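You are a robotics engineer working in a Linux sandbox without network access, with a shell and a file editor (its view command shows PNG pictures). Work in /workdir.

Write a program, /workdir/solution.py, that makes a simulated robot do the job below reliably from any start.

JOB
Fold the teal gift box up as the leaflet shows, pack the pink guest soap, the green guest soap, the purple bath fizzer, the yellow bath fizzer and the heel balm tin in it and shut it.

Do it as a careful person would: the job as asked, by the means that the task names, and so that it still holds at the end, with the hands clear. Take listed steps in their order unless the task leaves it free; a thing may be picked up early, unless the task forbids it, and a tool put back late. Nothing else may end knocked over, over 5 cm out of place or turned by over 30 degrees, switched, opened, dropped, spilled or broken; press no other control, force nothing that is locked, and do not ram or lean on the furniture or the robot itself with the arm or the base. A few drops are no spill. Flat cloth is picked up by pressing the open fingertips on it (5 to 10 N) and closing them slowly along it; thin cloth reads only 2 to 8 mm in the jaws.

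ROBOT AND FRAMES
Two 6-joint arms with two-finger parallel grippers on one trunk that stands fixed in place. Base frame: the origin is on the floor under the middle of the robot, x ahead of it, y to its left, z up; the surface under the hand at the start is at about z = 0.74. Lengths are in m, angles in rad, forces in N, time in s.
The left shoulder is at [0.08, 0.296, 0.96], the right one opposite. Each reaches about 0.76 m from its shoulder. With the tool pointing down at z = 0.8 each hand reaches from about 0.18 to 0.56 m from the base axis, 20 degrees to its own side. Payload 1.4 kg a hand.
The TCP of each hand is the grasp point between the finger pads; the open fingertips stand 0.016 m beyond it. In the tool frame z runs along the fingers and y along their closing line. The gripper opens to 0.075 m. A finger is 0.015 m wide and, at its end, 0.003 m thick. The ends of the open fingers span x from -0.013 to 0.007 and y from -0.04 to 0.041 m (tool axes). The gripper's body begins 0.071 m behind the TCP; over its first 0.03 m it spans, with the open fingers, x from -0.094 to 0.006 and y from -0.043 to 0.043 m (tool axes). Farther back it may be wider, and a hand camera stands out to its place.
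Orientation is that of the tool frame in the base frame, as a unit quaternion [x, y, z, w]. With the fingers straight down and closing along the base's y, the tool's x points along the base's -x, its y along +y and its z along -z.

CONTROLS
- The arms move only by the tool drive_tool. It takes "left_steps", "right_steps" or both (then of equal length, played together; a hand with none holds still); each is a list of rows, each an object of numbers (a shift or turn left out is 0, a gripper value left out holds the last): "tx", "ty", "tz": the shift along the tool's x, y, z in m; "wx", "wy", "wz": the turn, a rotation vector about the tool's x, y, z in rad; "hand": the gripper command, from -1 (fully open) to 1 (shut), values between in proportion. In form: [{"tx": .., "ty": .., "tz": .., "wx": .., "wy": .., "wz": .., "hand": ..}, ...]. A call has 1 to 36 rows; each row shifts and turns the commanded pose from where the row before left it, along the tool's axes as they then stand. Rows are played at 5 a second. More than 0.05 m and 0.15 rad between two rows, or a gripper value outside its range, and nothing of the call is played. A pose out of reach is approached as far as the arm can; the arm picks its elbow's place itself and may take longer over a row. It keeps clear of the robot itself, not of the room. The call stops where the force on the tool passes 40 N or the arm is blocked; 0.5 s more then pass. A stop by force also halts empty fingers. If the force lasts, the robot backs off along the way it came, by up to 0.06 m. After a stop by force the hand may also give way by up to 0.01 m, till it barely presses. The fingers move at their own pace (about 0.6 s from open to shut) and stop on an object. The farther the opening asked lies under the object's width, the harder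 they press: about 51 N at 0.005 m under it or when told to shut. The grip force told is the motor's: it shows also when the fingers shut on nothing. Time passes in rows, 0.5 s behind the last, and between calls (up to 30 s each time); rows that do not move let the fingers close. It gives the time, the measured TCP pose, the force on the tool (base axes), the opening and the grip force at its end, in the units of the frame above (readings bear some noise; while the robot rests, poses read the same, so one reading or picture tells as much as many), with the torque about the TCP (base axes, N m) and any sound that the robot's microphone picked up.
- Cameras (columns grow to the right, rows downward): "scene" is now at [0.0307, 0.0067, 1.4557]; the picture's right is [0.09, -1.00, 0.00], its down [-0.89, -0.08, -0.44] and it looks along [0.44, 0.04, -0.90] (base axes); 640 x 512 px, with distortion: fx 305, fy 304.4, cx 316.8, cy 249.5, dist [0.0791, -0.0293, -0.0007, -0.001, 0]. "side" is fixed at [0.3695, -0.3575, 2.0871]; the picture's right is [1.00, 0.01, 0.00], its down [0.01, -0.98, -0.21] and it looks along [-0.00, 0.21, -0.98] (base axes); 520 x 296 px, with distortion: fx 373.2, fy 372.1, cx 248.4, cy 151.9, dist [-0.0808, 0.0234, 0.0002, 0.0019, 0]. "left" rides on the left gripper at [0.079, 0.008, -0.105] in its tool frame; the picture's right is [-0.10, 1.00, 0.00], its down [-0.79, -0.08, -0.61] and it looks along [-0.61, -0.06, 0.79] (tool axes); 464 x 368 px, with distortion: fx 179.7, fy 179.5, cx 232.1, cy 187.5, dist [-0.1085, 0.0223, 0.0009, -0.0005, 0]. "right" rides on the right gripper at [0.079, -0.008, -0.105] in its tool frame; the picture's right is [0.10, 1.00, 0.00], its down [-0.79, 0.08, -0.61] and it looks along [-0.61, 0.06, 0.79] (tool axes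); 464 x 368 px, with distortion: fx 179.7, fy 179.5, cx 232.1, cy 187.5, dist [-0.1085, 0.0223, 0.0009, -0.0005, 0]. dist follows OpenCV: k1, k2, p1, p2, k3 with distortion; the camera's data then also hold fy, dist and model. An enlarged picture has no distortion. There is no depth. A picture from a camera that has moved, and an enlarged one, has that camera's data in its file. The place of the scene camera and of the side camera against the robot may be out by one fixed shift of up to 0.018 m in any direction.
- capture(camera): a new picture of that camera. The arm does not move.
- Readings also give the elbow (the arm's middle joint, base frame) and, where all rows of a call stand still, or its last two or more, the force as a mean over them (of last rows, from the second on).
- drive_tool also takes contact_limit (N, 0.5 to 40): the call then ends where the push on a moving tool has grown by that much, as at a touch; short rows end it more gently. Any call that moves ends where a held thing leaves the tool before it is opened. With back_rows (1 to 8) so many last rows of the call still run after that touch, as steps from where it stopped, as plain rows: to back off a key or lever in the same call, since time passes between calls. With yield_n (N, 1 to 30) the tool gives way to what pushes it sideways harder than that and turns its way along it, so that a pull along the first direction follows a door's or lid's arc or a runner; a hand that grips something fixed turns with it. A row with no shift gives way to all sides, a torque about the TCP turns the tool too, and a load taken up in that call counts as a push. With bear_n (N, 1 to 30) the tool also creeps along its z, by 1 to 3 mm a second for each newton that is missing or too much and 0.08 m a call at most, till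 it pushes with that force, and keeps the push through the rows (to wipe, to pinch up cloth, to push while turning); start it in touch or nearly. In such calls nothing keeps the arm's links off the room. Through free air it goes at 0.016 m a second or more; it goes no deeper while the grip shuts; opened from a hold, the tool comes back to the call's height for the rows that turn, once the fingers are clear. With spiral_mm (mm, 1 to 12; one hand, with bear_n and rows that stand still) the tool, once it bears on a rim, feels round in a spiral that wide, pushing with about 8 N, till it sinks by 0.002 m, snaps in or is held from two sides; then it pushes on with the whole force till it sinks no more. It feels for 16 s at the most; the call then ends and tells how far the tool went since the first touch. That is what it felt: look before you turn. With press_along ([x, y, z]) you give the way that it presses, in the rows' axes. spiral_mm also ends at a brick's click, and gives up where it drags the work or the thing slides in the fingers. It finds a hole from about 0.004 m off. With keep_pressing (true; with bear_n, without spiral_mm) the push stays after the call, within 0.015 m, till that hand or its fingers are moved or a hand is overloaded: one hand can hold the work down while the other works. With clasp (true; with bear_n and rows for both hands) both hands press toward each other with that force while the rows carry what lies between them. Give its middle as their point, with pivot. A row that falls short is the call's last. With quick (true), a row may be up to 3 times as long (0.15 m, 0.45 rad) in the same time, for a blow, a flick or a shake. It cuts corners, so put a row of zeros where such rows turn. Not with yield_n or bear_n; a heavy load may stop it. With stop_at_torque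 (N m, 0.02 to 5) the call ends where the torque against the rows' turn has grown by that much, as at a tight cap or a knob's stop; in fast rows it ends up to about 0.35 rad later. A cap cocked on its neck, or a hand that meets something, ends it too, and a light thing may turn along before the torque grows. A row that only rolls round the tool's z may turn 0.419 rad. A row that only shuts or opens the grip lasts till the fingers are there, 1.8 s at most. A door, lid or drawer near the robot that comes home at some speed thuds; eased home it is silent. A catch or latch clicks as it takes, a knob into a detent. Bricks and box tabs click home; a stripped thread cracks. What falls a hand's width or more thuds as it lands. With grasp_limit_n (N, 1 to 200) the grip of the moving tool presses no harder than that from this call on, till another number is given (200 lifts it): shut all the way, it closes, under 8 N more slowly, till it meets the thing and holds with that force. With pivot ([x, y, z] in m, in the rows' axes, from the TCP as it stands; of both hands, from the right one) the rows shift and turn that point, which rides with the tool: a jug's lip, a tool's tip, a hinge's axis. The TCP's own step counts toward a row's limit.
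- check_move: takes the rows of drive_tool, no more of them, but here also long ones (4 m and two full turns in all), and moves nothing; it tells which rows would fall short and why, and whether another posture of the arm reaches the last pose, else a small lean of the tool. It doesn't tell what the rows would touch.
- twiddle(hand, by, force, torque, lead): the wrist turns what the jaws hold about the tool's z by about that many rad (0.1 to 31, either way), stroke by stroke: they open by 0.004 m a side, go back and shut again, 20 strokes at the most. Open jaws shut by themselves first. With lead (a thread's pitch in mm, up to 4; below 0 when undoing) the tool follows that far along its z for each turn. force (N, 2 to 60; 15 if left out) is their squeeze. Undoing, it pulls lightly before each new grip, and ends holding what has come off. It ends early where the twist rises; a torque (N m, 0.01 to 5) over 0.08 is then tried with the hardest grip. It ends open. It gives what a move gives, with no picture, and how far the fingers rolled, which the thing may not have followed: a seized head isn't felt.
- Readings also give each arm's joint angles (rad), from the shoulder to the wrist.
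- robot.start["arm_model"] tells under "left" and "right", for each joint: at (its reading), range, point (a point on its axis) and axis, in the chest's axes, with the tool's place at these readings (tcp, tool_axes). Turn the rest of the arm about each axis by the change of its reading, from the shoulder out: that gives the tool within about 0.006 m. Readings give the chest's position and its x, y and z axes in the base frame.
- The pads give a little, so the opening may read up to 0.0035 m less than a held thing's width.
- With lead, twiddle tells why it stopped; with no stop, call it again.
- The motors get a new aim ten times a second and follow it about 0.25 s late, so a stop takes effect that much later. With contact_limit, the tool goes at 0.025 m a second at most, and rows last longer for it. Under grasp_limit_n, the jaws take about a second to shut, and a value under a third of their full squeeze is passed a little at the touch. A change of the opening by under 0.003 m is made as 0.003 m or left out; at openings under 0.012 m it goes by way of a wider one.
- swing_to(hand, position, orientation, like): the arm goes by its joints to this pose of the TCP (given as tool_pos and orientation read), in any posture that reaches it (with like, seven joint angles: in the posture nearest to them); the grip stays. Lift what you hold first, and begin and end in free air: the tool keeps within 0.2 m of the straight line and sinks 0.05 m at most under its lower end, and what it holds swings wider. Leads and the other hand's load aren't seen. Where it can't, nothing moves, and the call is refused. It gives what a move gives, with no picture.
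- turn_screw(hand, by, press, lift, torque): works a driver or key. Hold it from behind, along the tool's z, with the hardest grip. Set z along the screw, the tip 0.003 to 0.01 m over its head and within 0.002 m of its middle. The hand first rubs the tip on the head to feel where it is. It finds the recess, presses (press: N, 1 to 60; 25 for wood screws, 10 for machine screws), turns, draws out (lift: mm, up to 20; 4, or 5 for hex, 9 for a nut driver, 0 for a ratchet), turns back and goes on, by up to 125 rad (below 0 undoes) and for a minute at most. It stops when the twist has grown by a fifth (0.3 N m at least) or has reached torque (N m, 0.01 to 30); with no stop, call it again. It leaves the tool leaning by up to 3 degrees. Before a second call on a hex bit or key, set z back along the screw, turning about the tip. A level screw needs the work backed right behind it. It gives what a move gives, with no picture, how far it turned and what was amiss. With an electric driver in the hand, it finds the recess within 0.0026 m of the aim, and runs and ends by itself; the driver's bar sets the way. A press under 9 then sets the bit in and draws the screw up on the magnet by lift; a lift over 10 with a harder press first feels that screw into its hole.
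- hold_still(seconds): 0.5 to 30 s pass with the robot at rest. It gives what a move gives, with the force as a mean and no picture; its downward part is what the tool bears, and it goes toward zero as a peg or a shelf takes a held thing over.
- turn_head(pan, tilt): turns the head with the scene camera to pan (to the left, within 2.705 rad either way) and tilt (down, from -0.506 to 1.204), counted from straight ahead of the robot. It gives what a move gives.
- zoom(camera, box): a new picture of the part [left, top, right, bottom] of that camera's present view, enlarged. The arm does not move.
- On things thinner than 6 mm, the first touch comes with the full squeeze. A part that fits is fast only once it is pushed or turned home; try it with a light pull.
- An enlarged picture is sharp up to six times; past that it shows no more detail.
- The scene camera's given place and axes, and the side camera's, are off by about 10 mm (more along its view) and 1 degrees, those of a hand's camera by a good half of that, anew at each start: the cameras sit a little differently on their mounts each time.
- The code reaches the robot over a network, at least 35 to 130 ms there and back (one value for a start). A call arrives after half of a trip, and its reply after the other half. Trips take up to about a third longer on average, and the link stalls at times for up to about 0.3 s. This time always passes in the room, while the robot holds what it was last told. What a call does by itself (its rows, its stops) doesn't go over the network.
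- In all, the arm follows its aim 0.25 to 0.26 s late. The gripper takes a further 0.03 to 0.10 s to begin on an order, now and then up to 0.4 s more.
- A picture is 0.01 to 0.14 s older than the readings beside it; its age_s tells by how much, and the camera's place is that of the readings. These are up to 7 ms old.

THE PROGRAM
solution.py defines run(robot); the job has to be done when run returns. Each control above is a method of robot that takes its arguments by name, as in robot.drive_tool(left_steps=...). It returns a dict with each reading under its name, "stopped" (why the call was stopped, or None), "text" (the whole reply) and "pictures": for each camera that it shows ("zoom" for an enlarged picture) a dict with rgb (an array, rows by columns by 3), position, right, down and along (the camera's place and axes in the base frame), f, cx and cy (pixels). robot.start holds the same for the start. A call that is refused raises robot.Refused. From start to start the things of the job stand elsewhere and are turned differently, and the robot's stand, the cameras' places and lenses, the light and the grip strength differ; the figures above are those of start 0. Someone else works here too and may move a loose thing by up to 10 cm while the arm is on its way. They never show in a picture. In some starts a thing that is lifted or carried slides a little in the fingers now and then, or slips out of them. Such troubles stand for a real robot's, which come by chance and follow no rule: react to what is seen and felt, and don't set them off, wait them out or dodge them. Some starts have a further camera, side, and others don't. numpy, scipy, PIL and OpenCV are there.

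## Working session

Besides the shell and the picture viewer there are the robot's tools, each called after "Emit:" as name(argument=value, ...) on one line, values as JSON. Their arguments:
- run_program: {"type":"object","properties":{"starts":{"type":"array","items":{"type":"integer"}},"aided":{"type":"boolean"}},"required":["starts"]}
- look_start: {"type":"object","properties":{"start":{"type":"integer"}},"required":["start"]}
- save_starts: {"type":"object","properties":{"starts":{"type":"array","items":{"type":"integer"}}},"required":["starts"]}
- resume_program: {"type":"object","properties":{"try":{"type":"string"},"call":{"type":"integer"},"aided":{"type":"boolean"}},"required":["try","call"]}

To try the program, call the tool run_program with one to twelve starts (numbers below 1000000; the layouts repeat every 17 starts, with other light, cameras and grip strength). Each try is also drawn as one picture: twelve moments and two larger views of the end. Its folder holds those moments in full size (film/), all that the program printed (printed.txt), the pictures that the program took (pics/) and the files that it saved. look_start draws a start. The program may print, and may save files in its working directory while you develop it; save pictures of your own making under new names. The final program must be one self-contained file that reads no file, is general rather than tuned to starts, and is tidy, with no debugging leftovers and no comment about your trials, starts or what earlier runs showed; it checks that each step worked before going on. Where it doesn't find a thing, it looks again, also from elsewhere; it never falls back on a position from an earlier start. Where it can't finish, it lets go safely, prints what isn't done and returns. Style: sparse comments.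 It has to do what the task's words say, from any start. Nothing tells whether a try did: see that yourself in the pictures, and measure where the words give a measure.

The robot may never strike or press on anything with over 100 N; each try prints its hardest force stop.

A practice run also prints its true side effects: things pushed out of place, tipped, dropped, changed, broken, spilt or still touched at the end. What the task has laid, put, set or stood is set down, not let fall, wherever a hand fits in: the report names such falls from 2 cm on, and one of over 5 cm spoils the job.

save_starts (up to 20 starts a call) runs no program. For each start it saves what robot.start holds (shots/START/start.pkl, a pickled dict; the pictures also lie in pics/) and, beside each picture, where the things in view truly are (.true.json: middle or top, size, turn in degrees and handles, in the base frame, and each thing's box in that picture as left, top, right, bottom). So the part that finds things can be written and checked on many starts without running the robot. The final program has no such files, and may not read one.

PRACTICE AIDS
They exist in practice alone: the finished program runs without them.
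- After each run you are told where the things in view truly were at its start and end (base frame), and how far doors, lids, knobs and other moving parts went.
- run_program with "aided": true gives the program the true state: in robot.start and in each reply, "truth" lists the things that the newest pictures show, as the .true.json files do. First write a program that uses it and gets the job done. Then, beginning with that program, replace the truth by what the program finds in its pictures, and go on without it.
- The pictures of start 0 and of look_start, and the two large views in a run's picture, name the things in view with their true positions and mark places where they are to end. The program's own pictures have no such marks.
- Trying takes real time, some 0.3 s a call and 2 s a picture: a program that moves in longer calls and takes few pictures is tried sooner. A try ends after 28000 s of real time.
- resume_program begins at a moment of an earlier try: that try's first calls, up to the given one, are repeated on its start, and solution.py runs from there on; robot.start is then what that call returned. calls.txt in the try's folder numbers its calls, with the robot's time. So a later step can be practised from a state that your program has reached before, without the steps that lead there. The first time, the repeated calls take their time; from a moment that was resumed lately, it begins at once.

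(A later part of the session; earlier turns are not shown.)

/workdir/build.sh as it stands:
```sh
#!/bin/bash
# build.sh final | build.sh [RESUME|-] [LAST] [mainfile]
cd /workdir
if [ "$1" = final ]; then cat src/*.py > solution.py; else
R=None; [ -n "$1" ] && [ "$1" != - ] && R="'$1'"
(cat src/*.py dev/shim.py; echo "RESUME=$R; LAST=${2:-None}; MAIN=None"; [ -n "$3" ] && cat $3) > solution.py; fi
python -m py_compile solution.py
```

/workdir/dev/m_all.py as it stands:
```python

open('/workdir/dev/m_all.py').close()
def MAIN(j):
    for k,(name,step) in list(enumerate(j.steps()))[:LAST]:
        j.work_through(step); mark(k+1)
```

View /tmp/e.png

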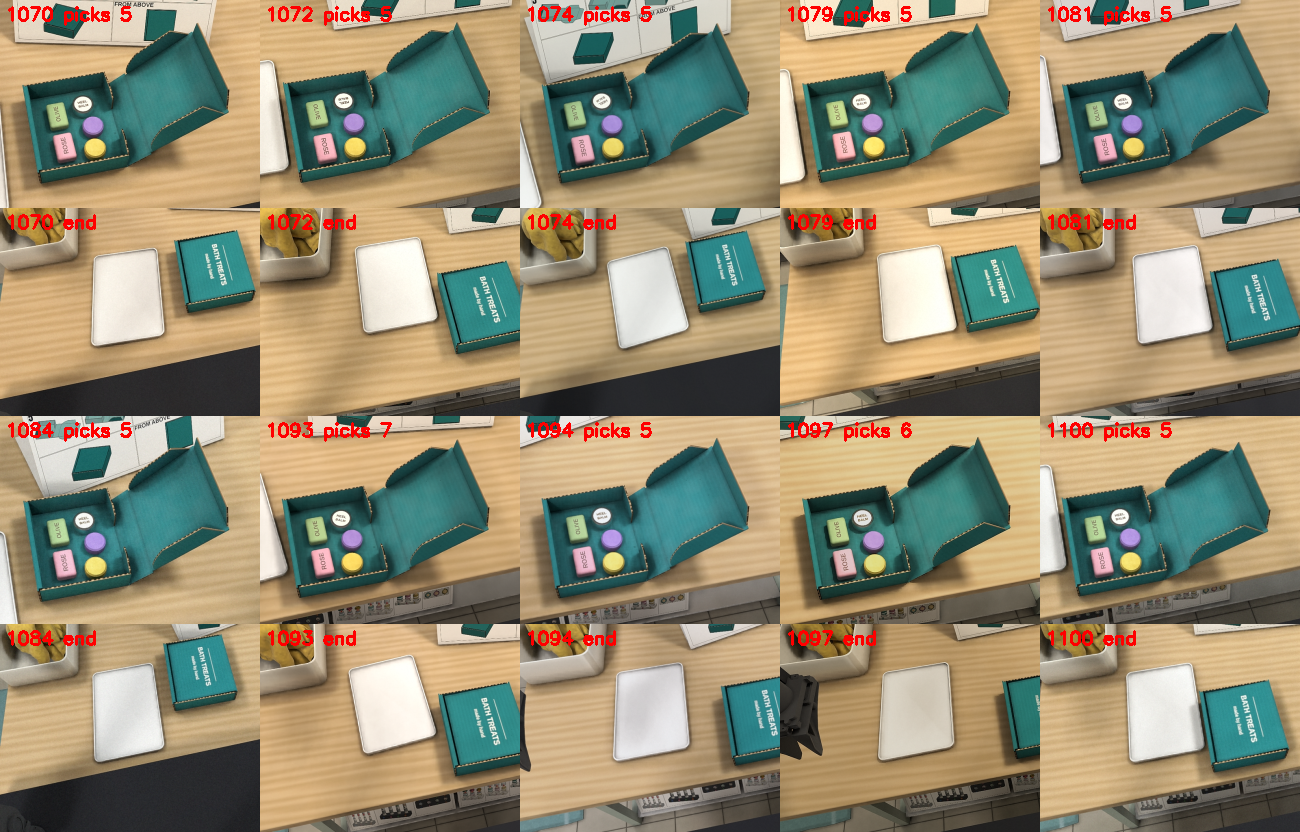

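```bash
cd /workdir; sed -n '68,112p' runs/129_start1084/calls.txt | awk '{printf "%s:%s:%s ",$1,$2,substr($4,1,2)}'; echo; python - <<'E'
import glob,cv2,numpy as np,re
def lab(f,t,s=(220,176)):
    im=cv2.resize(cv2.imread(f),s,interpolation=cv2.INTER_AREA); cv2.putText(im,t,(5,18),0,0.5,(0,0,255),2); return im
num=lambda f:int(re.match(r'\d+',f.split('/')[-1])[0])
pics=lambda r:sorted(glob.glob(f'runs/129_start{r}/pics/*.png'),key=num)
R=[]
P=[f for f in pics(1084) if 'zoom' in f and num(f)>85]
R.append([lab(f,f'1084 {num(f)}') for f in P[2:9]])
for r in (1093,1097):
    P=pics(r); idx=[i for i,f in enumerate(P) if 'left' in f.split('/')[-1] and i>40]
    row=[lab(P[i+2],f'{r} after {k+1}') for k,i in enumerate(idx)]
    R.append(row+[row[0]*0]*(7-len(row)))
cv2.imwrite('/tmp/f.png',np.vstack([np.hstack(r) for r in R]))
E
```

```text
68:103.0:dr 69:103.1:zo 70:104.8:dr 71:104.8:zo 72:106.1:dr 73:107.7:dr 74:109.2:dr 75:111.2:dr 76:113.4:dr 77:118.4:dr 78:121.8:dr 79:121.9:zo 80:123.6:dr 81:123.6:zo 82:124.6:dr 83:126.2:dr 84:127.4:dr 85:131.0:dr 86:133.4:dr 87:135.2:dr 88:137.8:dr 89:137.8:zo 90:140.7:dr 91:140.8:zo 92:141.7:dr 93:142.5:sw 94:144.1:dr 95:145.3:dr 96:148.5:dr 97:150.9:dr 98:152.5:dr 99:153.4:dr 100:153.5:zo 101:156.9:dr 102:156.9:zo 103:157.0:zo 104:158.6:dr 105:159.6:dr 106:160.3:sw 107:161.9:dr 108:163.5:dr 109:167.5:dr 110:173.3:dr 111:173.4:zo 112:176.2:dr 
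```

View /tmp/f.png

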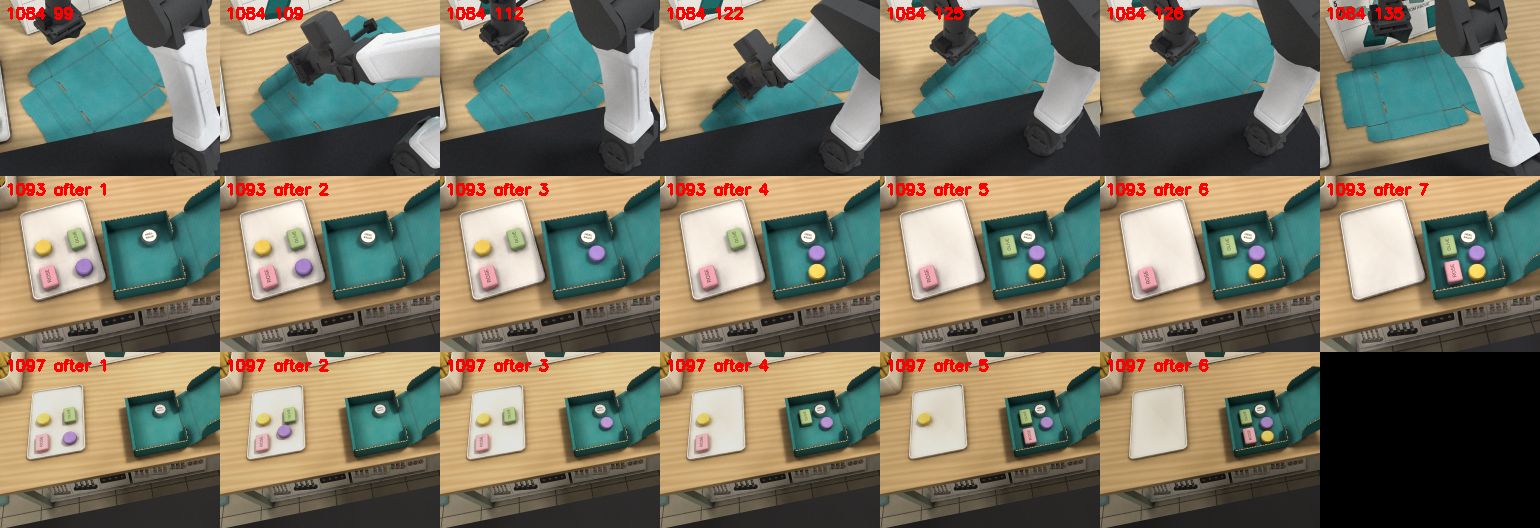

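```bash
cd /workdir; ./build.sh - 3 dev/m_all.py
```

```text
(no output)
```

Emit:
run_program(starts=[1084,1074], aided=true)

```text
start 1084: the program ran to its end; ended at 290 s after 167 calls; force stops 1, the hardest at 42 N; side effects: none; picture: runs/130_start1084/film.png
truly, at the start (base frame, m): teal gift box middle [0.317, -0.194, 0.741], turned -158.0 degrees; pink guest soap middle [0.26, 0.17, 0.753], turned -87.0 degrees; teal gift box inside top [0.318, -0.195, 0.743], turned -158.0 degrees; green guest soap middle [0.342, 0.088, 0.753], turned -87.0 degrees; purple bath fizzer middle [0.26, 0.088, 0.753], turned -90.0 degrees; yellow bath fizzer middle [0.342, 0.17, 0.753], turned -90.0 degrees; heel balm tin middle [0.422, 0.13, 0.753], turned -90.0 degrees; teal gift box wall top middle [0.265, -0.068, 0.741], turned to -0.0 degrees (shut 90.0, open 0.0); teal gift box front wall middle [0.276, -0.095, 0.741], turned to -0.0 degrees (shut 90.0, open 0.0); teal gift box inner wall middle [0.255, -0.042, 0.741], turned to -0.0 degrees (shut 90.0, open 0.0); teal gift box right front ear middle [0.168, -0.139, 0.741], turned to -0.0 degrees (shut 90.0, open 0.0); teal gift box left front ear middle [0.385, -0.05, 0.741], turned to -0.0 degrees (shut 90.0, open 0.0); soap tray middle [0.34, 0.13, 0.745], turned -90.0 degrees; teal gift box right side middle [0.209, -0.238, 0.741], turned to 0.0 degrees (shut 90.0, open 0.0); teal gift box left side middle [0.426, -0.149, 0.741], turned to 0.0 degrees (shut 90.0, open 0.0); teal gift box back wall middle [0.358, -0.293, 0.741], turned to -0.0 degrees (shut 90.0, open 0.0)
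truly, at the end (base frame, m): teal gift box middle [0.397, -0.197, 0.742], turned 174.0 degrees; pink guest soap middle [0.26, 0.17, 0.753], turned -87.0 degrees; teal gift box inside top [0.397, -0.199, 0.743], turned 174.0 degrees; green guest soap middle [0.342, 0.088, 0.753], turned -87.0 degrees; purple bath fizzer middle [0.26, 0.088, 0.753], turned -90.0 degrees; yellow bath fizzer middle [0.342, 0.17, 0.753], turned -90.0 degrees; heel balm tin middle [0.422, 0.13, 0.753], turned -90.0 degrees; teal gift box left side middle [0.491, -0.207, 0.767], turned to 83.9 degrees (shut 90.0, open 0.0); teal gift box left back ear middle [0.481, -0.314, 0.767], turned to -2.8 degrees (shut 90.0, open 0.0); teal gift box left front ear middle [0.503, -0.101, 0.767], turned to -2.5 degrees (shut 90.0, open 0.0); teal gift box back wall middle [0.386, -0.304, 0.742], turned to -0.0 degrees (shut 90.0, open 0.0); gift box leaflet middle [0.651, -0.231, 0.873], turned -78.0 degrees; teal gift box front wall middle [0.408, -0.091, 0.742], turned to 0.0 degrees (shut 90.0, open 0.0); teal gift box right side middle [0.302, -0.187, 0.767], turned to 81.0 degrees (shut 90.0, open 0.0); teal gift box wall top middle [0.412, -0.062, 0.742], turned to 0.0 degrees (shut 90.0, open 0.0); teal gift box right back ear middle [0.29, -0.293, 0.767], turned to -1.1 degrees (shut 90.0, open 0.0)
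truly, parts that move: teal gift box wall top turns from 90 (shut) to 0 (open) degrees: -0 at the start, -0 to -0 on the way, 0 at the end; teal gift box front wall turns from 90 (shut) to 0 (open) degrees: -0 at the start, -0 to 0.8 on the way, 0 at the end; teal gift box inner wall turns from 90 (shut) to 0 (open) degrees: -0 at the start, -0 to -0 on the way, -0 at the end; teal gift box right front ear turns from 90 (shut) to 0 (open) degrees: -0 at the start, -3.5 to 0.1 on the way, -1.1 at the end; teal gift box left front ear turns from 90 (shut) to 0 (open) degrees: -0 at the start, -15.4 to 1.3 on the way, -2.5 at the end; teal gift box right side turns from 90 (shut) to 0 (open) degrees: 0 at the start, 0 to 137 on the way, 81 at the end; teal gift box left side turns from 90 (shut) to 0 (open) degrees: 0 at the start, 0 to 143.5 on the way, 83.9 at the end; teal gift box back wall turns from 90 (shut) to 0 (open) degrees: -0 at the start, -0.2 to 0.2 on the way, -0 at the end
1@61 2@62 3@167

start 1074: the program ran to its end; ended at 256 s after 150 calls; force stops 0; side effects: none; picture: runs/130_start1074/film.png
truly, at the start (base frame, m): teal gift box middle [0.299, -0.21, 0.741], turned 177.0 degrees; pink guest soap middle [0.466, 0.097, 0.753], turned 99.0 degrees; teal gift box inside top [0.299, -0.212, 0.743], turned 177.0 degrees; green guest soap middle [0.376, 0.17, 0.753], turned 99.0 degrees; purple bath fizzer middle [0.458, 0.179, 0.753], turned 96.0 degrees; yellow bath fizzer middle [0.385, 0.089, 0.753], turned 96.0 degrees; heel balm tin middle [0.301, 0.12, 0.753], turned 96.0 degrees; teal gift box front wall middle [0.305, -0.103, 0.741], turned to -0.0 degrees (shut 90.0, open 0.0); teal gift box wall top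 middle [0.307, -0.074, 0.741], turned to -0.0 degrees (shut 90.0, open 0.0); teal gift box inner wall middle [0.309, -0.046, 0.741], turned to -0.0 degrees (shut 90.0, open 0.0); soap tray middle [0.383, 0.129, 0.745], turned 96.0 degrees; teal gift box left front ear middle [0.422, -0.11, 0.741], turned to -0.0 degrees (shut 90.0, open 0.0); teal gift box right front ear middle [0.189, -0.096, 0.741], turned to -0.0 degrees (shut 90.0, open 0.0); teal gift box left side middle [0.416, -0.217, 0.741], turned to 0.0 degrees (shut 90.0, open 0.0); teal gift box right side middle [0.182, -0.203, 0.741], turned to 0.0 degrees (shut 90.0, open 0.0); teal gift box back wall middle [0.293, -0.317, 0.741], turned to -0.0 degrees (shut 90.0, open 0.0)
truly, at the end (base frame, m): teal gift box middle [0.384, -0.198, 0.742], turned 174.0 degrees; pink guest soap middle [0.466, 0.097, 0.753], turned 99.0 degrees; teal gift box inside top [0.383, -0.2, 0.743], turned 174.0 degrees; green guest soap middle [0.376, 0.17, 0.753], turned 99.0 degrees; purple bath fizzer middle [0.458, 0.179, 0.753], turned 96.0 degrees; yellow bath fizzer middle [0.385, 0.089, 0.753], turned 96.0 degrees; heel balm tin middle [0.301, 0.12, 0.753], turned 96.0 degrees; teal gift box left side middle [0.478, -0.207, 0.767], turned to 83.4 degrees (shut 90.0, open 0.0); teal gift box left back ear middle [0.469, -0.314, 0.767], turned to -5.0 degrees (shut 90.0, open 0.0); teal gift box left front ear middle [0.491, -0.101, 0.767], turned to -4.7 degrees (shut 90.0, open 0.0); gift box leaflet middle [0.647, -0.211, 0.873], turned -83.0 degrees; teal gift box back wall middle [0.373, -0.305, 0.742], turned to 0.0 degrees (shut 90.0, open 0.0); teal gift box front wall middle [0.394, -0.091, 0.742],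 turned to 0.0 degrees (shut 90.0, open 0.0); teal gift box right side middle [0.289, -0.189, 0.767], turned to 82.4 degrees (shut 90.0, open 0.0); teal gift box wall top middle [0.397, -0.062, 0.742], turned to 0.0 degrees (shut 90.0, open 0.0); teal gift box left lid wing middle [0.469, -0.42, 0.742], turned to 0.1 degrees (shut 90.0, open 0.0)
truly, parts that move: teal gift box front wall turns from 90 (shut) to 0 (open) degrees: -0 at the start, -0 to -0 on the way, 0 at the end; teal gift box wall top turns from 90 (shut) to 0 (open) degrees: -0 at the start, -0 to -0 on the way, 0 at the end; teal gift box inner wall turns from 90 (shut) to 0 (open) degrees: -0 at the start, -0 to -0 on the way, 0 at the end; teal gift box left front ear turns from 90 (shut) to 0 (open) degrees: -0 at the start, -17.2 to -0 on the way, -4.7 at the end; teal gift box right front ear turns from 90 (shut) to 0 (open) degrees: -0 at the start, -13.3 to -0 on the way, -1.3 at the end; teal gift box left side turns from 90 (shut) to 0 (open) degrees: 0 at the start, 0 to 144.3 on the way, 83.4 at the end; teal gift box right side turns from 90 (shut) to 0 (open) degrees: 0 at the start, 0 to 142.7 on the way, 82.4 at the end; teal gift box back wall turns from 90 (shut) to 0 (open) degrees: -0 at the start, -0.1 to 0.1 on the way, 0 at the end
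1@61 2@62 3@150
```

```bash
cd /workdir; cp sol_128.py solution.py; for s in 1084 1074; do f=$(ls -d runs/13*_start$s | tail -1); echo $f; grep -A62 "MARK 2" $f/trace.txt | grep -v -E "zoom  *$|approach zoom" | cut -c1-165 | head -48; done
```

```text
runs/130_start1084
MARK 2 62 t 83.1
#63 approach  r 123,-22,76 e=-1,-2,2 F=-2,1,-1 w=56.9/0  
#65 approach  r 122,-22,18 e=2,-2,4 F=0,1,2 w=56.9/0  
#66 approach  r 118,-19,13 e=-2,1,-1 F=1,-0,-2 w=56.9/0  
#67 approach  r 117,-20,12 e=-3,0,-2 F=-0,-1,-2 w=56.9/0  
#68 lift  r 121,-19,6 e=2,1,4 F=-2,1,22 w=56.6/0  
#69 lift  r 119,-18,5 e=1,2,2 F=6,0,22 w=47.6/16 [319,-193,22 t0]  
#70 lift  r 110,-18,22 e=-1,2,-1 F=2,0,23 w=46.4/15 fs=49 
#71 lift  r 119,-21,71 e=-1,-1,-3 F=1,-1,-1 w=57.3/0 [315,-195,23 t0] fs=18 
   fit 334,-195,23 moved[-1.8 -1.3  0.2] err[ 0.7 -0.5 -0.9] mis=0.000 d=0.3 fs11/18
#73 approach  r 120,-20,75 e=2,0,-1 F=1,1,-0 w=68.6/0  
#75 approach  r 120,-20,20 e=2,0,4 F=-0,0,1 w=68.6/0  
#76 approach  r 118,-21,18 e=0,-1,2 F=-2,0,1 w=68.6/0  
#77 approach  r 119,-21,16 e=1,-1,0 F=-0,-1,1 w=68.6/0  
#78 wedge  r 119,-20,6 e=1,-0,2 F=-0,1,6 w=64.4/0  
#79 wedge  r 119,-20,8 e=1,-0,4 F=-0,0,5 w=41.0/7 [316,-195,22 t0] fs=21 
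#80 wedge  r 102,-20,26 e=-2,0,4 F=-3,1,23 w=39.0/14 fs=73 
#81 wedge  r 110,-21,72 e=-2,-1,-2 F=-3,-1,-2 w=64.0/0 [311,-198,23 t0] fs=37 
   fit 330,-197,24 moved[-4.9 -0.8  0.5] err[ 0.5 -0.1 -0.4] mis=0.000 d=0.3 fs35
#83 approach  r 131,-20,86 e=0,-0,3 F=-3,1,0 w=28.9/0  
#85 approach  r 129,-19,48 e=1,1,4 F=-4,-1,1 w=28.9/0  
#86 approach  r 127,-21,45 e=-1,-1,1 F=-3,1,-1 w=28.9/0  
#87 bend_over  r 124,-20,26 e=0,-0,2 F=-2,1,0 w=28.9/0  
#88 bend_over  r 99,-21,45 e=1,-1,7 F=3,1,3 w=2.3/22 [311,-199,23 t0] fs=77 
#89 bend_over  r 71,-21,40 e=-2,-1,7 F=-6,1,19 w=2.3/22 [312,-199,23 t0] fs=120 
#90 bend_over  r 74,-23,43 e=19,-3,28 F=-12,1,39 w=2.7/15 [313,-201,24 t0] fs=125 stopped in row 7 (right hand): the force on the tool passed its limit at 42 N (the 
#91 release  r 45,-22,86 e=-14,0,-17 F=1,1,-2 w=18.3/0 [274,-218,25 t0] fs=68 
   fit 293,-218,26 moved[-42.5  -4.6   2.1] err[ 0.  -0.7 -0.2] mis=0.000 d=0.3 fs67
#93 approach  r 86,-18,76 e=-14,2,-15 F=-1,0,-1 w=43.3/0  
#95 approach  r 90,-18,51 e=-7,2,-10 F=1,0,3 w=43.7/0 fs=60 
#96 approach swing_to r 95,-20,59 e=-2,0,-3 F=1,0,0 w=43.3/0  
#97 approach  r 97,-20,61 e=0,-0,0 F=-0,0,0 w=43.3/0  
#98 slide  r 89,-21,28 e=-5,-1,2 F=-1,-0,1 w=2.3/28 [270,-221,25 t0] fs=84 
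#99 slide  r 97,-20,85 e=-3,-0,-7 F=-0,-0,-1 w=44.1/0 [405,-195,0 t0] fs=68 
   fit 424,-193,1 moved[-1.1  0.8  0.8] err[ 0.7 -0.6 -0.1] mis=0.000 d=0.3 fs68
#101 approach  r -124,-39,75 e=-0,1,1 F=0,0,1 w=56.9/0  
#103 approach  r -119,-40,15 e=1,0,1 F=-1,1,1 w=56.9/0  
#104 lift  r -120,-39,4 e=-1,1,2 F=2,0,26 w=56.6/0  
#105 lift  r -120,-39,4 e=-2,1,2 F=-8,-0,24 w=46.4/16 [403,-195,0 t0]  
#106 lift  r -111,-39,26 e=-1,1,2 F=-6,-0,22 w=46.0/16 [404,-195,0 t0] ns=50 
#107 lift  r -122,-39,72 e=-2,1,-2 F=-1,1,-2 w=57.3/0 [404,-196,0 t0] ns=17 
   fit 422,-194,1 moved[-1.6 -0.7 -0.1] err[ 0.1 -0.3 -0.2] mis=0.000 d=0.3 fs69? ns18
#109 approach  r -117,-38,78 e=-0,2,2 F=3,1,0 w=67.1/0  
#111 approach  r -116,-39,17 e=1,1,1 F=-1,0,1 w=67.1/0  
#112 wedge  r -117,-39,5 e=0,1,1 F=-0,-0,6 w=63.2/0  
#113 wedge  r -116,-39,6 e=1,1,2 F=-1,0,7 w=44.1/10 [405,-196,0 t0] ns=19 
#114 wedge  r -106,-39,25 e=0,1,3 F=-2,-1,19 w=44.5/11 ns=67 
#115 wedge  r -114,-42,72 e=-1,-2,-2 F=-1,-0,-2 w=62.8/0 ns=34 
runs/130_start1074
MARK 2 62 t 82.7
#63 approach  r 124,-20,74 e=-1,-0,0 F=-3,-0,-0 w=57.0/0  
#65 approach  r 121,-17,14 e=1,3,0 F=1,-0,1 w=57.0/0  
#66 approach  r 119,-19,14 e=-1,1,-0 F=0,0,-0 w=57.0/0  
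#67 lift  r 122,-18,6 e=3,2,4 F=-1,0,23 w=56.4/0  
#68 lift  r 120,-18,6 e=2,2,3 F=3,-1,21 w=46.5/16 [301,-210,-4 t0]  
#69 lift  r 109,-19,22 e=-2,1,-2 F=3,0,22 w=46.5/15 [300,-210,-4 t0] fs=51 
#70 lift  r 118,-21,71 e=-2,-1,-3 F=2,1,-2 w=57.4/0 [298,-211,-3 t0] fs=18 
   fit 303,-231,-3 moved[-1.2 -0.5  0.3] err[-0.5  0.6  0.2] mis=0.000 d=0.4 fs14/18
#72 approach  r 118,-20,74 e=1,0,-2 F=1,1,-0 w=67.4/0  
#74 approach  r 120,-19,18 e=2,1,2 F=-0,-0,1 w=67.4/0  
#75 approach  r 116,-20,15 e=-1,0,-1 F=-0,-1,0 w=67.4/0  
#76 approach  r 117,-19,15 e=0,1,-1 F=-0,-0,1 w=67.4/0  
#77 wedge  r 119,-19,6 e=1,1,2 F=-1,-0,6 w=63.5/0  
#78 wedge  r 119,-19,7 e=1,1,3 F=-1,-0,6 w=42.6/17 fs=21 
#79 wedge  r 105,-19,29 e=1,1,6 F=-5,0,23 w=37.4/14 fs=77 
#80 wedge  r 114,-17,72 e=1,3,-2 F=-1,-0,-1 w=63.8/0 [296,-211,-3 t0] fs=40 
   fit 302,-231,-3 moved[-1.4 -0.4  0.1] err[0.1 0.2 0.3] mis=0.000 d=0.3 fs30/40
#82 approach  r 133,-18,84 e=2,2,1 F=-1,-0,-1 w=28.9/0  
#84 approach  r 131,-19,47 e=3,1,3 F=-0,-0,2 w=28.9/0  
#85 approach  r 128,-19,43 e=1,1,-0 F=-0,0,0 w=28.9/0  
#86 bend_over  r 125,-20,25 e=1,0,1 F=-2,0,-0 w=28.9/0  
#87 bend_over  r 98,-20,44 e=0,0,6 F=1,0,3 w=2.3/24 [296,-212,-3 t0] fs=79 
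#88 bend_over  r 68,-20,36 e=-2,-0,5 F=-7,1,16 w=2.3/23 fs=126 
#89 bend_over  r 58,-23,25 e=4,-3,12 F=-9,0,33 w=4.2/24 fbe=-6 ffe=-6 fs=140 
#90 bend_over hold_still  [296,-213,-3 t0] fbe=-18 ffe=-17 fs=144 
#91 bend_over  r 79,-22,85 e=-0,-2,-2 F=0,0,-3 w=30.2/0 [300,-214,-3 t0] fbe=-5 ffe=-5 fs=83 
   fit 305,-234,-2 moved[ 3.6 -2.9  0.4] err[-0.4  0.1  0.7] mis=0.000 d=0.4 fs81
#93 approach  r 99,-20,91 e=-1,-0,0 F=-1,0,-0 w=30.2/0  
#95 approach  r 98,-20,65 e=1,0,4 F=-0,-0,0 w=30.2/0  
#96 approach  r 95,-20,59 e=-1,-0,-2 F=1,1,-1 w=30.2/0  
#97 approach  r 98,-19,61 e=1,1,-0 F=1,1,-0 w=30.2/0  
#98 slide  r 93,-21,28 e=-0,-1,1 F=-0,0,1 w=2.5/24 [300,-214,-2 t0]  
#99 slide  r 97,-18,87 e=-3,2,-5 F=-0,1,-1 w=30.4/0 [398,-197,0 t0]  
   fit 404,-217,-0 moved[-3.5  2.8 -0.3] err[-0.3  0.5 -0.1] mis=0.000 d=0.3 fs82
#101 approach  r -122,-38,75 e=2,2,1 F=-0,-1,1 w=57.4/0  
#103 approach  r -120,-39,15 e=0,1,1 F=-1,0,1 w=57.4/0  
#104 lift  r -118,-37,4 e=1,3,2 F=2,1,23 w=57.2/0  
#105 lift  r -121,-38,4 e=-2,2,1 F=-7,-2,22 w=47.3/16 [395,-198,-1 t0]  
#106 lift  r -110,-38,26 e=0,2,2 F=-6,-0,22 w=47.1/15 [396,-197,0 t0] ns=50 
#107 lift  r -123,-40,72 e=-3,-0,-2 F=1,-1,-2 w=57.2/0 [396,-198,0 t0] ns=22 
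   fit 401,-218,-0 moved[-2.3 -0.3  0.2] err[-0.6  1.2  0.1] mis=0.000 d=0.4 fs81 ns22
#109 approach  r -116,-39,78 e=0,1,2 F=-0,1,2 w=65.2/0  
#111 approach  r -116,-37,19 e=0,3,3 F=-1,-1,2 w=65.2/0  
#112 approach  r -119,-39,16 e=-2,1,0 F=1,0,0 w=65.2/0  
#113 approach  r -116,-39,17 e=0,1,1 F=-0,0,0 w=65.2/0  
#114 wedge  r -117,-39,5 e=-0,1,1 F=0,1,5 w=61.2/0  
#115 wedge  r -116,-38,5 e=1,2,1 F=-0,1,5 w=46.2/12  
```

```bash
cd /workdir && cmp solution.py sol_128.py && echo SAME && wc -l solution.py && python -c "import ast;ast.parse(open('solution.py').read());print('ok')" && grep -n -E "open\(|pickle|np\.load|imread|imwrite|truth|\.save\(" solution.py | head; grep -n "#" solution.py | head -60
```

```text
SAME
1861 solution.py
ok
95:        self.lo[2] = max(self.lo[2], 0.5)  # The elbow keeps off full stretch.
853:                # A stop resets the command of both hands to about where they are.
1154:            # A panel that faces the scene camera looks much the same from 20 to 45 degrees.
1311:        # Once the ears stand, the hand no longer gets at the inner wall's crease.
1321:        # The hand bears on the side wall, so the near one must be well back from the table's edge.
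1351:        # Farther out, the right forearm comes down on the left wrist while the tabs are pressed in.
1418:        # A front wall pushed past upright levers the ears in, and the inner wall jams on them; so the hand eases off.
```

```bash
cd /workdir && sed -n 1,60p solution.py && grep -n -E "^(def|class) |^    def " solution.py
```

```text
"""Folds the teal gift box, packs the five bath treats in it and shuts it.

Arms and cameras are reckoned in metres and radians, the work in millimetres and degrees. The box's
frame lies under the middle of its base, X away from the robot and Y toward the front wall."""
import re
from contextlib import suppress
from itertools import product
from typing import NamedTuple

import cv2
import numpy as np
from scipy.ndimage import map_coordinates
from scipy.optimize import least_squares
from scipy.spatial.transform import Rotation as Rot

HANDS = ('left', 'right')
TABLE = 0.74
TIP = np.array([0.001, 0.0, 0.016])
EX, EY, EZ = np.eye(3)


class Snag(Exception):
    """A move did not go through; the step may be tried again."""


class Stuck(Exception):
    """The job cannot go on."""


def unit(v):
    v = np.asarray(v, float)
    return v / np.linalg.norm(v)


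def cos(degrees):
    return np.cos(np.radians(degrees))


def sin(degrees):
    return np.sin(np.radians(degrees))


def turn(vector):
    return cv2.Rodrigues(np.array(vector, float))[0]


def about(axis, degrees):
    return turn(unit(axis) * np.radians(degrees))


def rotvec(R):
    return Rot.from_matrix(R).as_rotvec()


def tool(toward=0, lean=0, camera=180):
    """A hand that points down with its camera on one bearing, then leans its fingers toward another."""
    return about([sin(toward), -cos(toward), 0], lean) @ about(EZ, camera) @ np.diag([1.0, -1.0, -1.0])


class Frame:
22:class Snag(Exception):
26:class Stuck(Exception):
30:def unit(v):
35:def cos(degrees):
39:def sin(degrees):
43:def turn(vector):
47:def about(axis, degrees):
51:def rotvec(R):
55:def tool(toward=0, lean=0, camera=180):
60:class Frame:
63:    def __init__(self, x=0.0, y=0.0, yaw=0.0):
66:    def world(self, points):
69:    def local(self, points):
72:    def outside(self, half_size, point):
76:    def moved(self, x, y, yaw=0.0):
79:    def apart(self, other):
87:class Chain:
90:    def __init__(self, model, chest):
102:    def forward(self, q):
111:    def inverse(self, p, R, q):
125:class Arm(Chain):
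139:    def __init__(self, name, start):
147:    def forget(self):
153:    def update(self, reply):
160:    def basis(self, q):
173:    def offset(self, q):
178:    def pose(self):
185:    def tip(self):
189:    def aim_for(self, p, R, q, push=None, point=TIP):
205:    def aim_tip(self, point, R, q, push, finger):
214:    def reaches(self, frame, at):
224:    def compliance(self, point):
229:    def step_to(self, pose):
233:    def row(self, step, jaws=None):
240:    def camera_basis(self, view):
246:    def place_camera(self, view):
249:    def learn(self, A, y, cov):
257:    def learn_seat(self, view, pixels):
276:class View:
279:    def __init__(self, picture, balance=1.0):
288:    def shift(self, d):
292:    def project(self, P):
305:def blueness(rgb):
310:def is_teal(rgb):
314:def is_wood(rgb):
319:def opened(mask, size):
323:def grown(mask, size):
327:def sample(image, uv):
331:def fingertips(views):
354:def both(half):
358:def blank():
385:def fold(angles):
396:def edges():
407:def faces():
419:def flat_rim():
434:def fit_camera(view, frame):
440:    def find_edge(reach):
456:    def misses(shift, found, pixels, across, slack):
473:def render(view, frame, angles):
498:class BoxFit:
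503:    def __init__(self, view, frame, angles, loose, decoys=0):
513:    def state(self, x=None):
517:    def residual(self, x, blur):
522:    def cost(self, x, blur=2):
525:    def scan(self, names, step):
535:    def refine(self, blur, count=None):
548:    def misfit(self):
562:class Treat(NamedTuple):
580:class Spot(Frame):
584:    def __init__(self, x, y, yaw=0.0, flat=True, plain=True):
589:class TopView:
592:    def __init__(self, view, pitch, height=0, low=(100, -750), high=(800, 550)):
600:    def stencil(self, outlines, yaw, radius):
608:    def best_place(self, evidence, stencil, yaws, allowed=True):
617:def oblong(size):
621:def spot_box(view, angles):
629:def find_label(view, near, reach):
637:    def mean(inner, outer, part=True):
649:def coloured(hue, saturation, value, wanted, leeway, least):
661:def grey(saturation, value):
667:def find_treat(view, treat, near, reach):
690:def find_tray(view, near):
694:    def stencil(yaw):
703:class FreeTable(TopView):
706:    def __init__(self, view, box, tray):
719:    def decoys(self, view):
725:    def cell(self, point):
729:    def bare(self, spot):
732:    def place_for_tray(self, tray, least_y):
741:class At(NamedTuple):
750:    def shifted(self, by):
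753:    def backed(self, distance):
760:class Rig:
763:    def __init__(self, robot):
772:    def call(self, control, **arguments):
781:    def wait(self, seconds):
784:    def opening(self, hand):
787:    def overview(self):
792:    def zoom(self, points, margin):
804:    def hand_view(self, hand):
810:    def balance_on_box(self, camera, view):
817:    def plan(self, hand, frame, way, pace, swing, ease):
833:    def go(self, frame, pace=30, swing=0.145, grip=None, ease=False, **ways):
866:    def settle(self, hand):
884:    def servo(self, frame, hand, way, most=14, extra=(0, 0, 0), **options):
896:    def travel(self, frame, hand, at, height=90):
906:    def parked(self, hand):
909:    def park(self, *hands, height=120):
914:    def let_go(self, *hands):
935:class Bench:
938:    def __init__(self, rig):
945:    def find_box(self):
961:    def calibrate(self, hand):
987:    def before_robot(self, x, y, yaw):
991:    def corners(self):
995:    def clearance(self):
998:    def compare(self, view):
1001:    def fit(self, view, creases=(), doubt=np.inf):
1017:    def look(self, *ranges):
1032:    def find_treats(self):
1038:    def credible(self, spot):
1041:    def search(self, treat):
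1056:    def find_tray(self, near):
1064:    def go(self, **arguments):
1067:    def tip(self, hand):
1070:    def approach(self, hand, at, gap=60, height=None):
1082:    def release(self):
1086:    def withdraw(self):
1093:    def persist(self, trouble, done, attempt, *ranges, tries=4):
1107:class Crease(NamedTuple):
1120:    def along(self, angle):
1123:    def hand(self, roll):
1126:    def astride(self, roll, span, jaws, inside, press=0, share=0, pull=0):
1132:    def pinch(self, angle, radius, jaws, press=0):
1146:class Creaser(Bench):
1149:    def fold_up(self, crease, least, wanted=0):
1171:    def most_roll(self, most, waypoint):
1175:    def lift(self, crease):
1187:    def wedge(self, crease):
1203:    def bend_over(self, crease):
1234:    def flatten(self, crease):
1250:    def carry(self, place):
1264:def yz(angle):
1268:def on_front(front, radius):
1273:def on_lid(back, lid, x, radius, above):
1279:def on_flap(back, lid, flap, x, radius, outside=0):
1284:def across_front(lean, pitch):
1289:def squeeze(y, lean=0, press=0, jaws=0, pitch=28):
1298:class Folder(Creaser):
1301:    def fold_sides(self):
1310:    def fold_ears(self):
1318:    def turn_ear(self, side, ear, sy):
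1343:    def hook(self):
1346:    def hooked(self):
1350:    def raise_front(self):
1356:    def lock_front(self):
1365:    def hold_base(self):
1372:    def crease_top(self):
1403:    def roll_over(self):
1431:    def draw_home(self):
1442:    def seat_tabs(self):
1472:    def fold_wing(self, wing):
1477:    def fold_lid(self):
1486:    def nudge_ear(self, sx):
1491:    def raise_back(self):
1500:    def lid_height(self):
1503:    def hold_front(self):
1510:    def lift_lid(self):
1527:    def behind(back, lid, radius, push=0, gap=4, drag=0):
1532:    def way_behind(self):
1537:    def get_behind(self):
1541:    def push_back_up(self):
1551:    def shut_lid(self):
1566:    def lid_turn(self):
1569:    def bring_lid_over(self):
1586:    def tuck_flap(self):
1623:    def press_lid(self):
1635:class Packer(Creaser):
1638:    def survey(self):
1646:    def tray_reach(self):
1650:    def make_room(self):
1655:    def put_tray_back(self):
1663:    def push_box(self, to_y):
1669:    def slide_tray(self, place):
1692:    def wall_distance(self, point):
1695:    def rim_distance(self, point):
1698:    def review(self):
1707:    def next_treat(self, placed, tries):
1725:    def pack(self):
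1736:    def grasp(self, treat, spot):
1765:    def pick(self, treat, missed):
1785:    def check_hold(self, size, leeway=8):
1789:    def put(self, treat, size, lean):
1805:    def set_down(self):
1816:class Job(Folder, Packer):
1817:    def get_ready(self):
1824:    def steps(self):
1837:    def work_through(self, step):
1847:def run(robot):
```

```bash
cd /workdir && sed -n 1085,1345p solution.py
```

```text
    def withdraw(self):
        """Lets go and takes the left arm away; while the right one bars its way, both hands back off farther."""
        for _ in range(3):
            self.release()
            with suppress(Snag):
                return self.rig.park('left', height=95)

    def persist(self, trouble, done, attempt, *ranges, tries=4):
        """Repeats an attempt, and a look at what came of it, till the thing is done."""
        for _ in range(tries):
            if done():
                return
            try:
                attempt()
            except Snag:
                self.withdraw()
            self.look(*ranges)
        if trouble and not done():
            raise Stuck(trouble)


class Crease(NamedTuple):
    """A panel that the right hand bends up from the table: a point of its crease, the bearing and length of the
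    panel from there, the bearing of the hand's camera, how far it may be bent, and how far the hand can roll and
    lean back."""
    name: str
    hinge: tuple
    bearing: float
    length: float
    camera: float
    furthest: float = 163
    roll: float = 55
    back: float = -10

    def along(self, angle):
        return np.array([cos(self.bearing) * cos(angle), sin(self.bearing) * cos(angle), sin(angle)])

    def hand(self, roll):
        return tool(self.bearing, roll, self.camera)

    def astride(self, roll, span, jaws, inside, press=0, share=0, pull=0):
        """One finger pressing on the card so far inside the crease, the other a span away with a share of the load."""
        R, across = self.hand(roll), span * self.along(roll)
        foot = np.r_[self.hinge, 4 + 2.5 * sin(max(roll, 0))] - inside * self.along(0)
        return At(foot + across / 2, R, jaws, -press * EZ - pull * self.along(0), (share - 1) * R[:, 1] @ across / 2)

    def pinch(self, angle, radius, jaws, press=0):
        """The fingers on both faces of the panel."""
        return At(np.r_[self.hinge, 1.5] + radius * self.along(angle), self.hand(angle - 90), jaws, -press * EZ)


FAR_SIDE = Crease('far side', (91.5, -20), 0, 51.4, 270)
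NEAR_SIDE = Crease('near side', (-91.5, -40), 180, 51.4, 270, 155, 48, -12)
FAR_WING = Crease('far wing', (87.3, -225), 0, 42.9, 90)
NEAR_WING = Crease('near wing', (-87.3, -225), 180, 42.9, 90, 163, 44, -12)
FLAP = Crease('flap', (-35, -285.5), -90, 45.5, 180, 103)
INNER = Crease('inner', (0, 139.4), 90, 49, 180, 50, 46)
PACKING_PLACE = 395, -85, 0


class Creaser(Bench):
    """Bends panels up with one hand. The card springs back by a third or more, so each bend goes well beyond."""

    def fold_up(self, crease, least, wanted=0):
        name, span, wedged_from, felt = crease.name, (crease.name, -3, 108), 0, 0

        def stroke():
            nonlocal wedged_from, felt
            # A panel that faces the scene camera looks much the same from 20 to 45 degrees.
            if crease.bearing == 0 and 15 < self.angles[name] < felt:
                self.angles[name] = felt
            angle, felt = self.angles[name], 0
            if angle < np.clip(wedged_from + 2, 9, 18):
                wedged_from = 0
                self.lift(crease)
            elif angle < 47 + crease.back:
                wedged_from = angle
                self.wedge(crease)
                felt = min(self.angles[name], 40)
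            else:
                self.bend_over(crease)

        self.persist(f'the {name} does not stay up', lambda: self.angles[name] >= least, stroke, span, tries=12)
        self.persist(None, lambda: self.angles[name] >= wanted, stroke, span, tries=1)

    def most_roll(self, most, waypoint):
        arm = self.rig.arms['right']
        return next((roll for roll in np.arange(most, 20, -2) if arm.reaches(self.box, waypoint(roll))), min(most, 20))

    def lift(self, crease):
        """Grips the flat panel between its edge and the groove of its crease, and rolls the hand."""
        at, wide, held = crease.astride, crease.length + 6, crease.length - 3
        most = self.most_roll(crease.roll, lambda roll: at(roll, held, 0, -3, 20, pull=4))
        self.approach('right', at(-4, wide, wide, 1).backed(12))
        self.go(right=[at(-4, wide, wide, 1)] + [at(-4, wide, wide, 1, 20, 0.7)] * 2, pace=3)
        self.go(right=[at(-4, held + 2, 0, -1, 20, 0.7)] * 4 + [at(-3, held + 1, 0, -2, 20, 0.3, 4)], grip=18)
        self.go(right=[at(roll, held, 0, -3, 20, pull=4) for roll in np.r_[0:18:7j, 23:most:6j, [most] * 6]])
        self.go(right=[at(0.56 * most, held, None, -3, 20), at(0.46 * most, held, wide, -3, 10),
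                       at(0.4 * most, held, wide, -3).backed(5), at(0, wide, wide, 0).backed(15),
                       at(0, wide, wide, 0).backed(70)])

    def wedge(self, crease):
        """The same for a panel that is part way up: its edge catches on the outer finger's pad."""
        at, wide = crease.astride, crease.length * cos(self.angles[crease.name]) + 14
        self.approach('right', at(0, wide, wide + 4, 6).backed(12))
        self.go(right=[at(0, wide, wide, 6, press) for press in (0, 1.5, 3, 4)], pace=3)
        self.go(right=[at(0, wide - 14, 0, -1, 4)] * 8, grip=10)
        held = min(self.rig.opening('right'), wide)
        caught = np.degrees(np.arccos(min(held / crease.length, 1)))
        held = held if held > 10 else wide - 16
        most = self.most_roll(min(crease.roll, crease.furthest - caught), lambda roll: at(roll, held, 0, 0, 18))
        self.angles[crease.name] = max(self.angles[crease.name], 0.6 * (caught + most - 20))
        self.go(right=[at(0, held, 0, -2, 11)] + [at(roll, held, 0, 0, 18) for roll in np.r_[5:most:9j, [most] * 8]])
        self.go(right=[at(0.62 * most, held, None, 0, 18), at(0.52 * most, held, None, 0, 9),
                       at(0.42 * most, held, wide, 0).backed(5), at(0, held, wide, 0).backed(15),
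                       at(0, held, wide, 0).backed(70)])

    def bend_over(self, crease):
        """Pinches the panel near its edge, turns it in as far as the hand can lean, and pries it down the rest."""
        angle, radius = self.angles[crease.name], crease.length - 15
        slant = 15 * abs(cos(angle - crease.back))

        def pry(to, press, roll):
            sunk = 7.5 * sin(to - 90 - roll) * crease.along(180 + roll)
            return crease.pinch(to, radius, 0, press)._replace(turn=crease.hand(roll)).shifted(sunk)

        most = self.most_roll(min(crease.furthest - 90, 45), lambda roll: pry(120 + roll, 21, roll))
        leaning, furthest = 90 + most, min(crease.furthest, 123 + most)
        around = At(crease.pinch(angle, radius, 0).point + slant / 2 * crease.along(crease.back),
                    crease.hand(crease.back), slant + 19)
        self.approach('right', around.backed(20)._replace(turn=crease.hand(-5)), 40)
        self.go(right=[around] * 2, pace=10)
        self.go(right=[around._replace(jaws=0)] + [crease.pinch(90 + crease.back, radius, 0)] * 5, pace=6, grip=22)
        if self.rig.opening('right') < 1:
            self.angles[crease.name] = 0
            raise Snag('the panel is not in the jaws')
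        self.go(right=[crease.pinch(to, radius, 0, np.interp(to, (90, 125), (1, 9)))
                       for to in np.r_[90:leaning:7j, leaning]])
        way_back = []
        if furthest > leaning:
            way = [pry(to, press, most) for to, press in np.linspace((leaning + 4, 12), (furthest, 21), 4)]
            self.go(right=way + way[-1:] * 2)
            way_back = [pry((leaning + furthest) / 2, 8, most), pry(leaning, 3, most)]
        self.rig.wait(4)
        free = min(98, leaning - 23)
        self.go(right=way_back + [crease.pinch(to, radius, 0) for to in np.linspace(min(leaning, 127), free, 5)]
                + [crease.pinch(free, radius, 30)] * 3 + [crease.pinch(free, radius + 50, 30)])

    def flatten(self, crease):
        """Folds a standing panel right over with the outer finger while the inner one holds the card down."""
        def at(roll, span, press=0, share=0):
            return crease.astride(roll, span, span, crease.length + 4, press, share)

        self.approach('right', crease.astride(0, 75, 75, 25).backed(12))
        self.go(right=[at(8, 75).backed(8)])
        self.rig.settle('right')
        self.go(right=[at(8, 75), at(8, 75, 22)], pace=5)
        for roll, span, share in ((28, 60, 0.1), (35, 45, 0.3), (33, 32, 0.6),
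                                  (25, 22, 0.8), (12, 17, 0.8), (4, 17, 0.8)):
            self.go(right=[at(roll, span, 22, share)], pace=3, swing=0.08, ease=True)
        self.rig.wait(4)
        self.go(right=[at(20, 30, 15, 0.6), at(25, 50, 11, 0.3), at(15, 72)], pace=5, ease=True)
        self.go(right=[at(15, 72).backed(80)])

    def carry(self, place):
        """Slides the box to a place by a side wall that is up."""
        def slide():
            walls = [wall for wall in (FAR_SIDE, NEAR_SIDE) if self.angles[wall.name] > 45]
            wall = walls[-int(self.box.at[0] - self.origin[0] > 410)]
            held, free = wall.pinch(85, 25, 0), wall.pinch(85, 25, 30 + max(80 - self.angles[wall.name], 0))
            self.approach('right', free.backed(35), 30)
            self.go(right=[free] + [held] * 6, grip=25)
            self.box = place
            self.go(right=[held] * 2 + [free] * 3 + [free.backed(65)], pace=12, swing=0.06)

        self.persist('the box does not come along', lambda: self.box.apart(place) < 22, slide)


def yz(angle):
    return np.array([0, cos(angle), sin(angle)])


def on_front(front, radius):
    """The point of the front wall where the left hand works, so far from its foot."""
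    return np.array([-10, 81.6, 1.5]) + radius * yz(front)


def on_lid(back, lid, x, radius, above):
    """A point so far from the lid's hinge and so far off its inner face."""
    way = 180 - back - lid
    return np.array([x, -81.6, 1.5]) + 50.9 * yz(180 - back) + radius * yz(way) + above * yz(way - 90)


def on_flap(back, lid, flap, x, radius, outside=0):
    return on_lid(back, lid, x, 153 + radius * cos(flap) + outside * sin(flap),
                  radius * sin(flap) - outside * cos(flap))


def across_front(lean, pitch):
    """A hand that closes across the front wall, its fingers leaning toward the back wall and away from the robot."""
    return about(EX, -lean) @ tool(0, pitch)


def squeeze(y, lean=0, press=0, jaws=0, pitch=28):
    """The left hand low down on both the front wall and the inner one."""
    return At((-10, y, 17), across_front(lean, pitch), jaws, -press * EZ)


FRONT_RANGES = ('front', 0, 95), ('inner', -50, 110)
ON_BASE = At((0, -45, 4), across_front(-25, 15), 0)


class Folder(Creaser):
    """The leaflet's steps."""

    def fold_sides(self):
        ahead = self.box.moved(*NEAR_SIDE.hinge).at[0] - self.origin[0]
        self.fold_up(NEAR_SIDE._replace(back=np.interp(ahead, (340, 400), (-12, -30))) if ahead > 305 else FAR_SIDE, 62)
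        if self.angles['near side'] < 82:
            self.carry(self.before_robot(405, -200, 0))
            self.fold_up(NEAR_SIDE, 76, 82)
        self.carry(self.before_robot(385, -200, -7))
        self.fold_up(FAR_SIDE, 76, 82)

    def fold_ears(self):
        # Once the ears stand, the hand no longer gets at the inner wall's crease.
        self.fold_up(INNER, 12)
        for side, (place, sy) in product((FAR_SIDE, NEAR_SIDE), (('front', 1), ('back', -1))):
            ear = side.name.replace('side', place + ' ear')
            self.persist(f'the {ear} does not stay in', lambda: self.angles[ear] >= 78,
                         lambda: self.turn_ear(side, ear, sy), (ear, -25, 110))

    def turn_ear(self, side, ear, sy):
        if sy > 0 and self.angles[ear] < 10:
            self.fold_up(side, 74)
        # The hand bears on the side wall, so the near one must be well back from the table's edge.
        self.carry(self.before_robot(380 if side is FAR_SIDE else 410, -200, -3))
        sx, start, lean = cos(side.bearing), self.angles[ear] - 3, 90 - self.angles[side.name]
        radius = 42 if sx > 0 else 32

        def at(angle, jaws, press=0, height=35, lean=4):
            wall = about(EY, lean * sx)
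            point = (91.5 * sx, 78.4 * sy, 1.5) + wall @ (-sx * radius * sin(angle), sy * radius * cos(angle), height)
            pitch = np.interp(height, (40, 85), (22, 8)) * (sx > 0)
            R = wall @ tool(camera=180 + sx * sy * (max(angle, 12) - 90)) @ about(EY, -pitch)
            return At(point, R, jaws, -press * EZ)

        self.approach('right', at(start, 44, height=85, lean=lean), 0)
        self.go(right=[at(start, 44, lean=lean)] + [at(start + 9, 0)] * 6 + [at(start + 15, 0)] * 2,
                swing=0.12, grip=45)
        if self.rig.opening('right') < 1:
            raise Snag('the ear is not in the jaws')
        self.go(right=[at(angle, 0, np.interp(angle, (12, 30), (2, 9))) for angle in np.linspace(start + 21, 152, 18)])
        self.rig.wait(4)
        self.go(right=[at(angle, 0, np.interp(angle, (85, 130), (0, 9))) for angle in np.linspace(152, 88, 9)]
                + [at(88, 30)] * 3 + [at(88, 30, height=85)])

    def hook(self):
        return self.angles['top'] + self.angles['inner']
```

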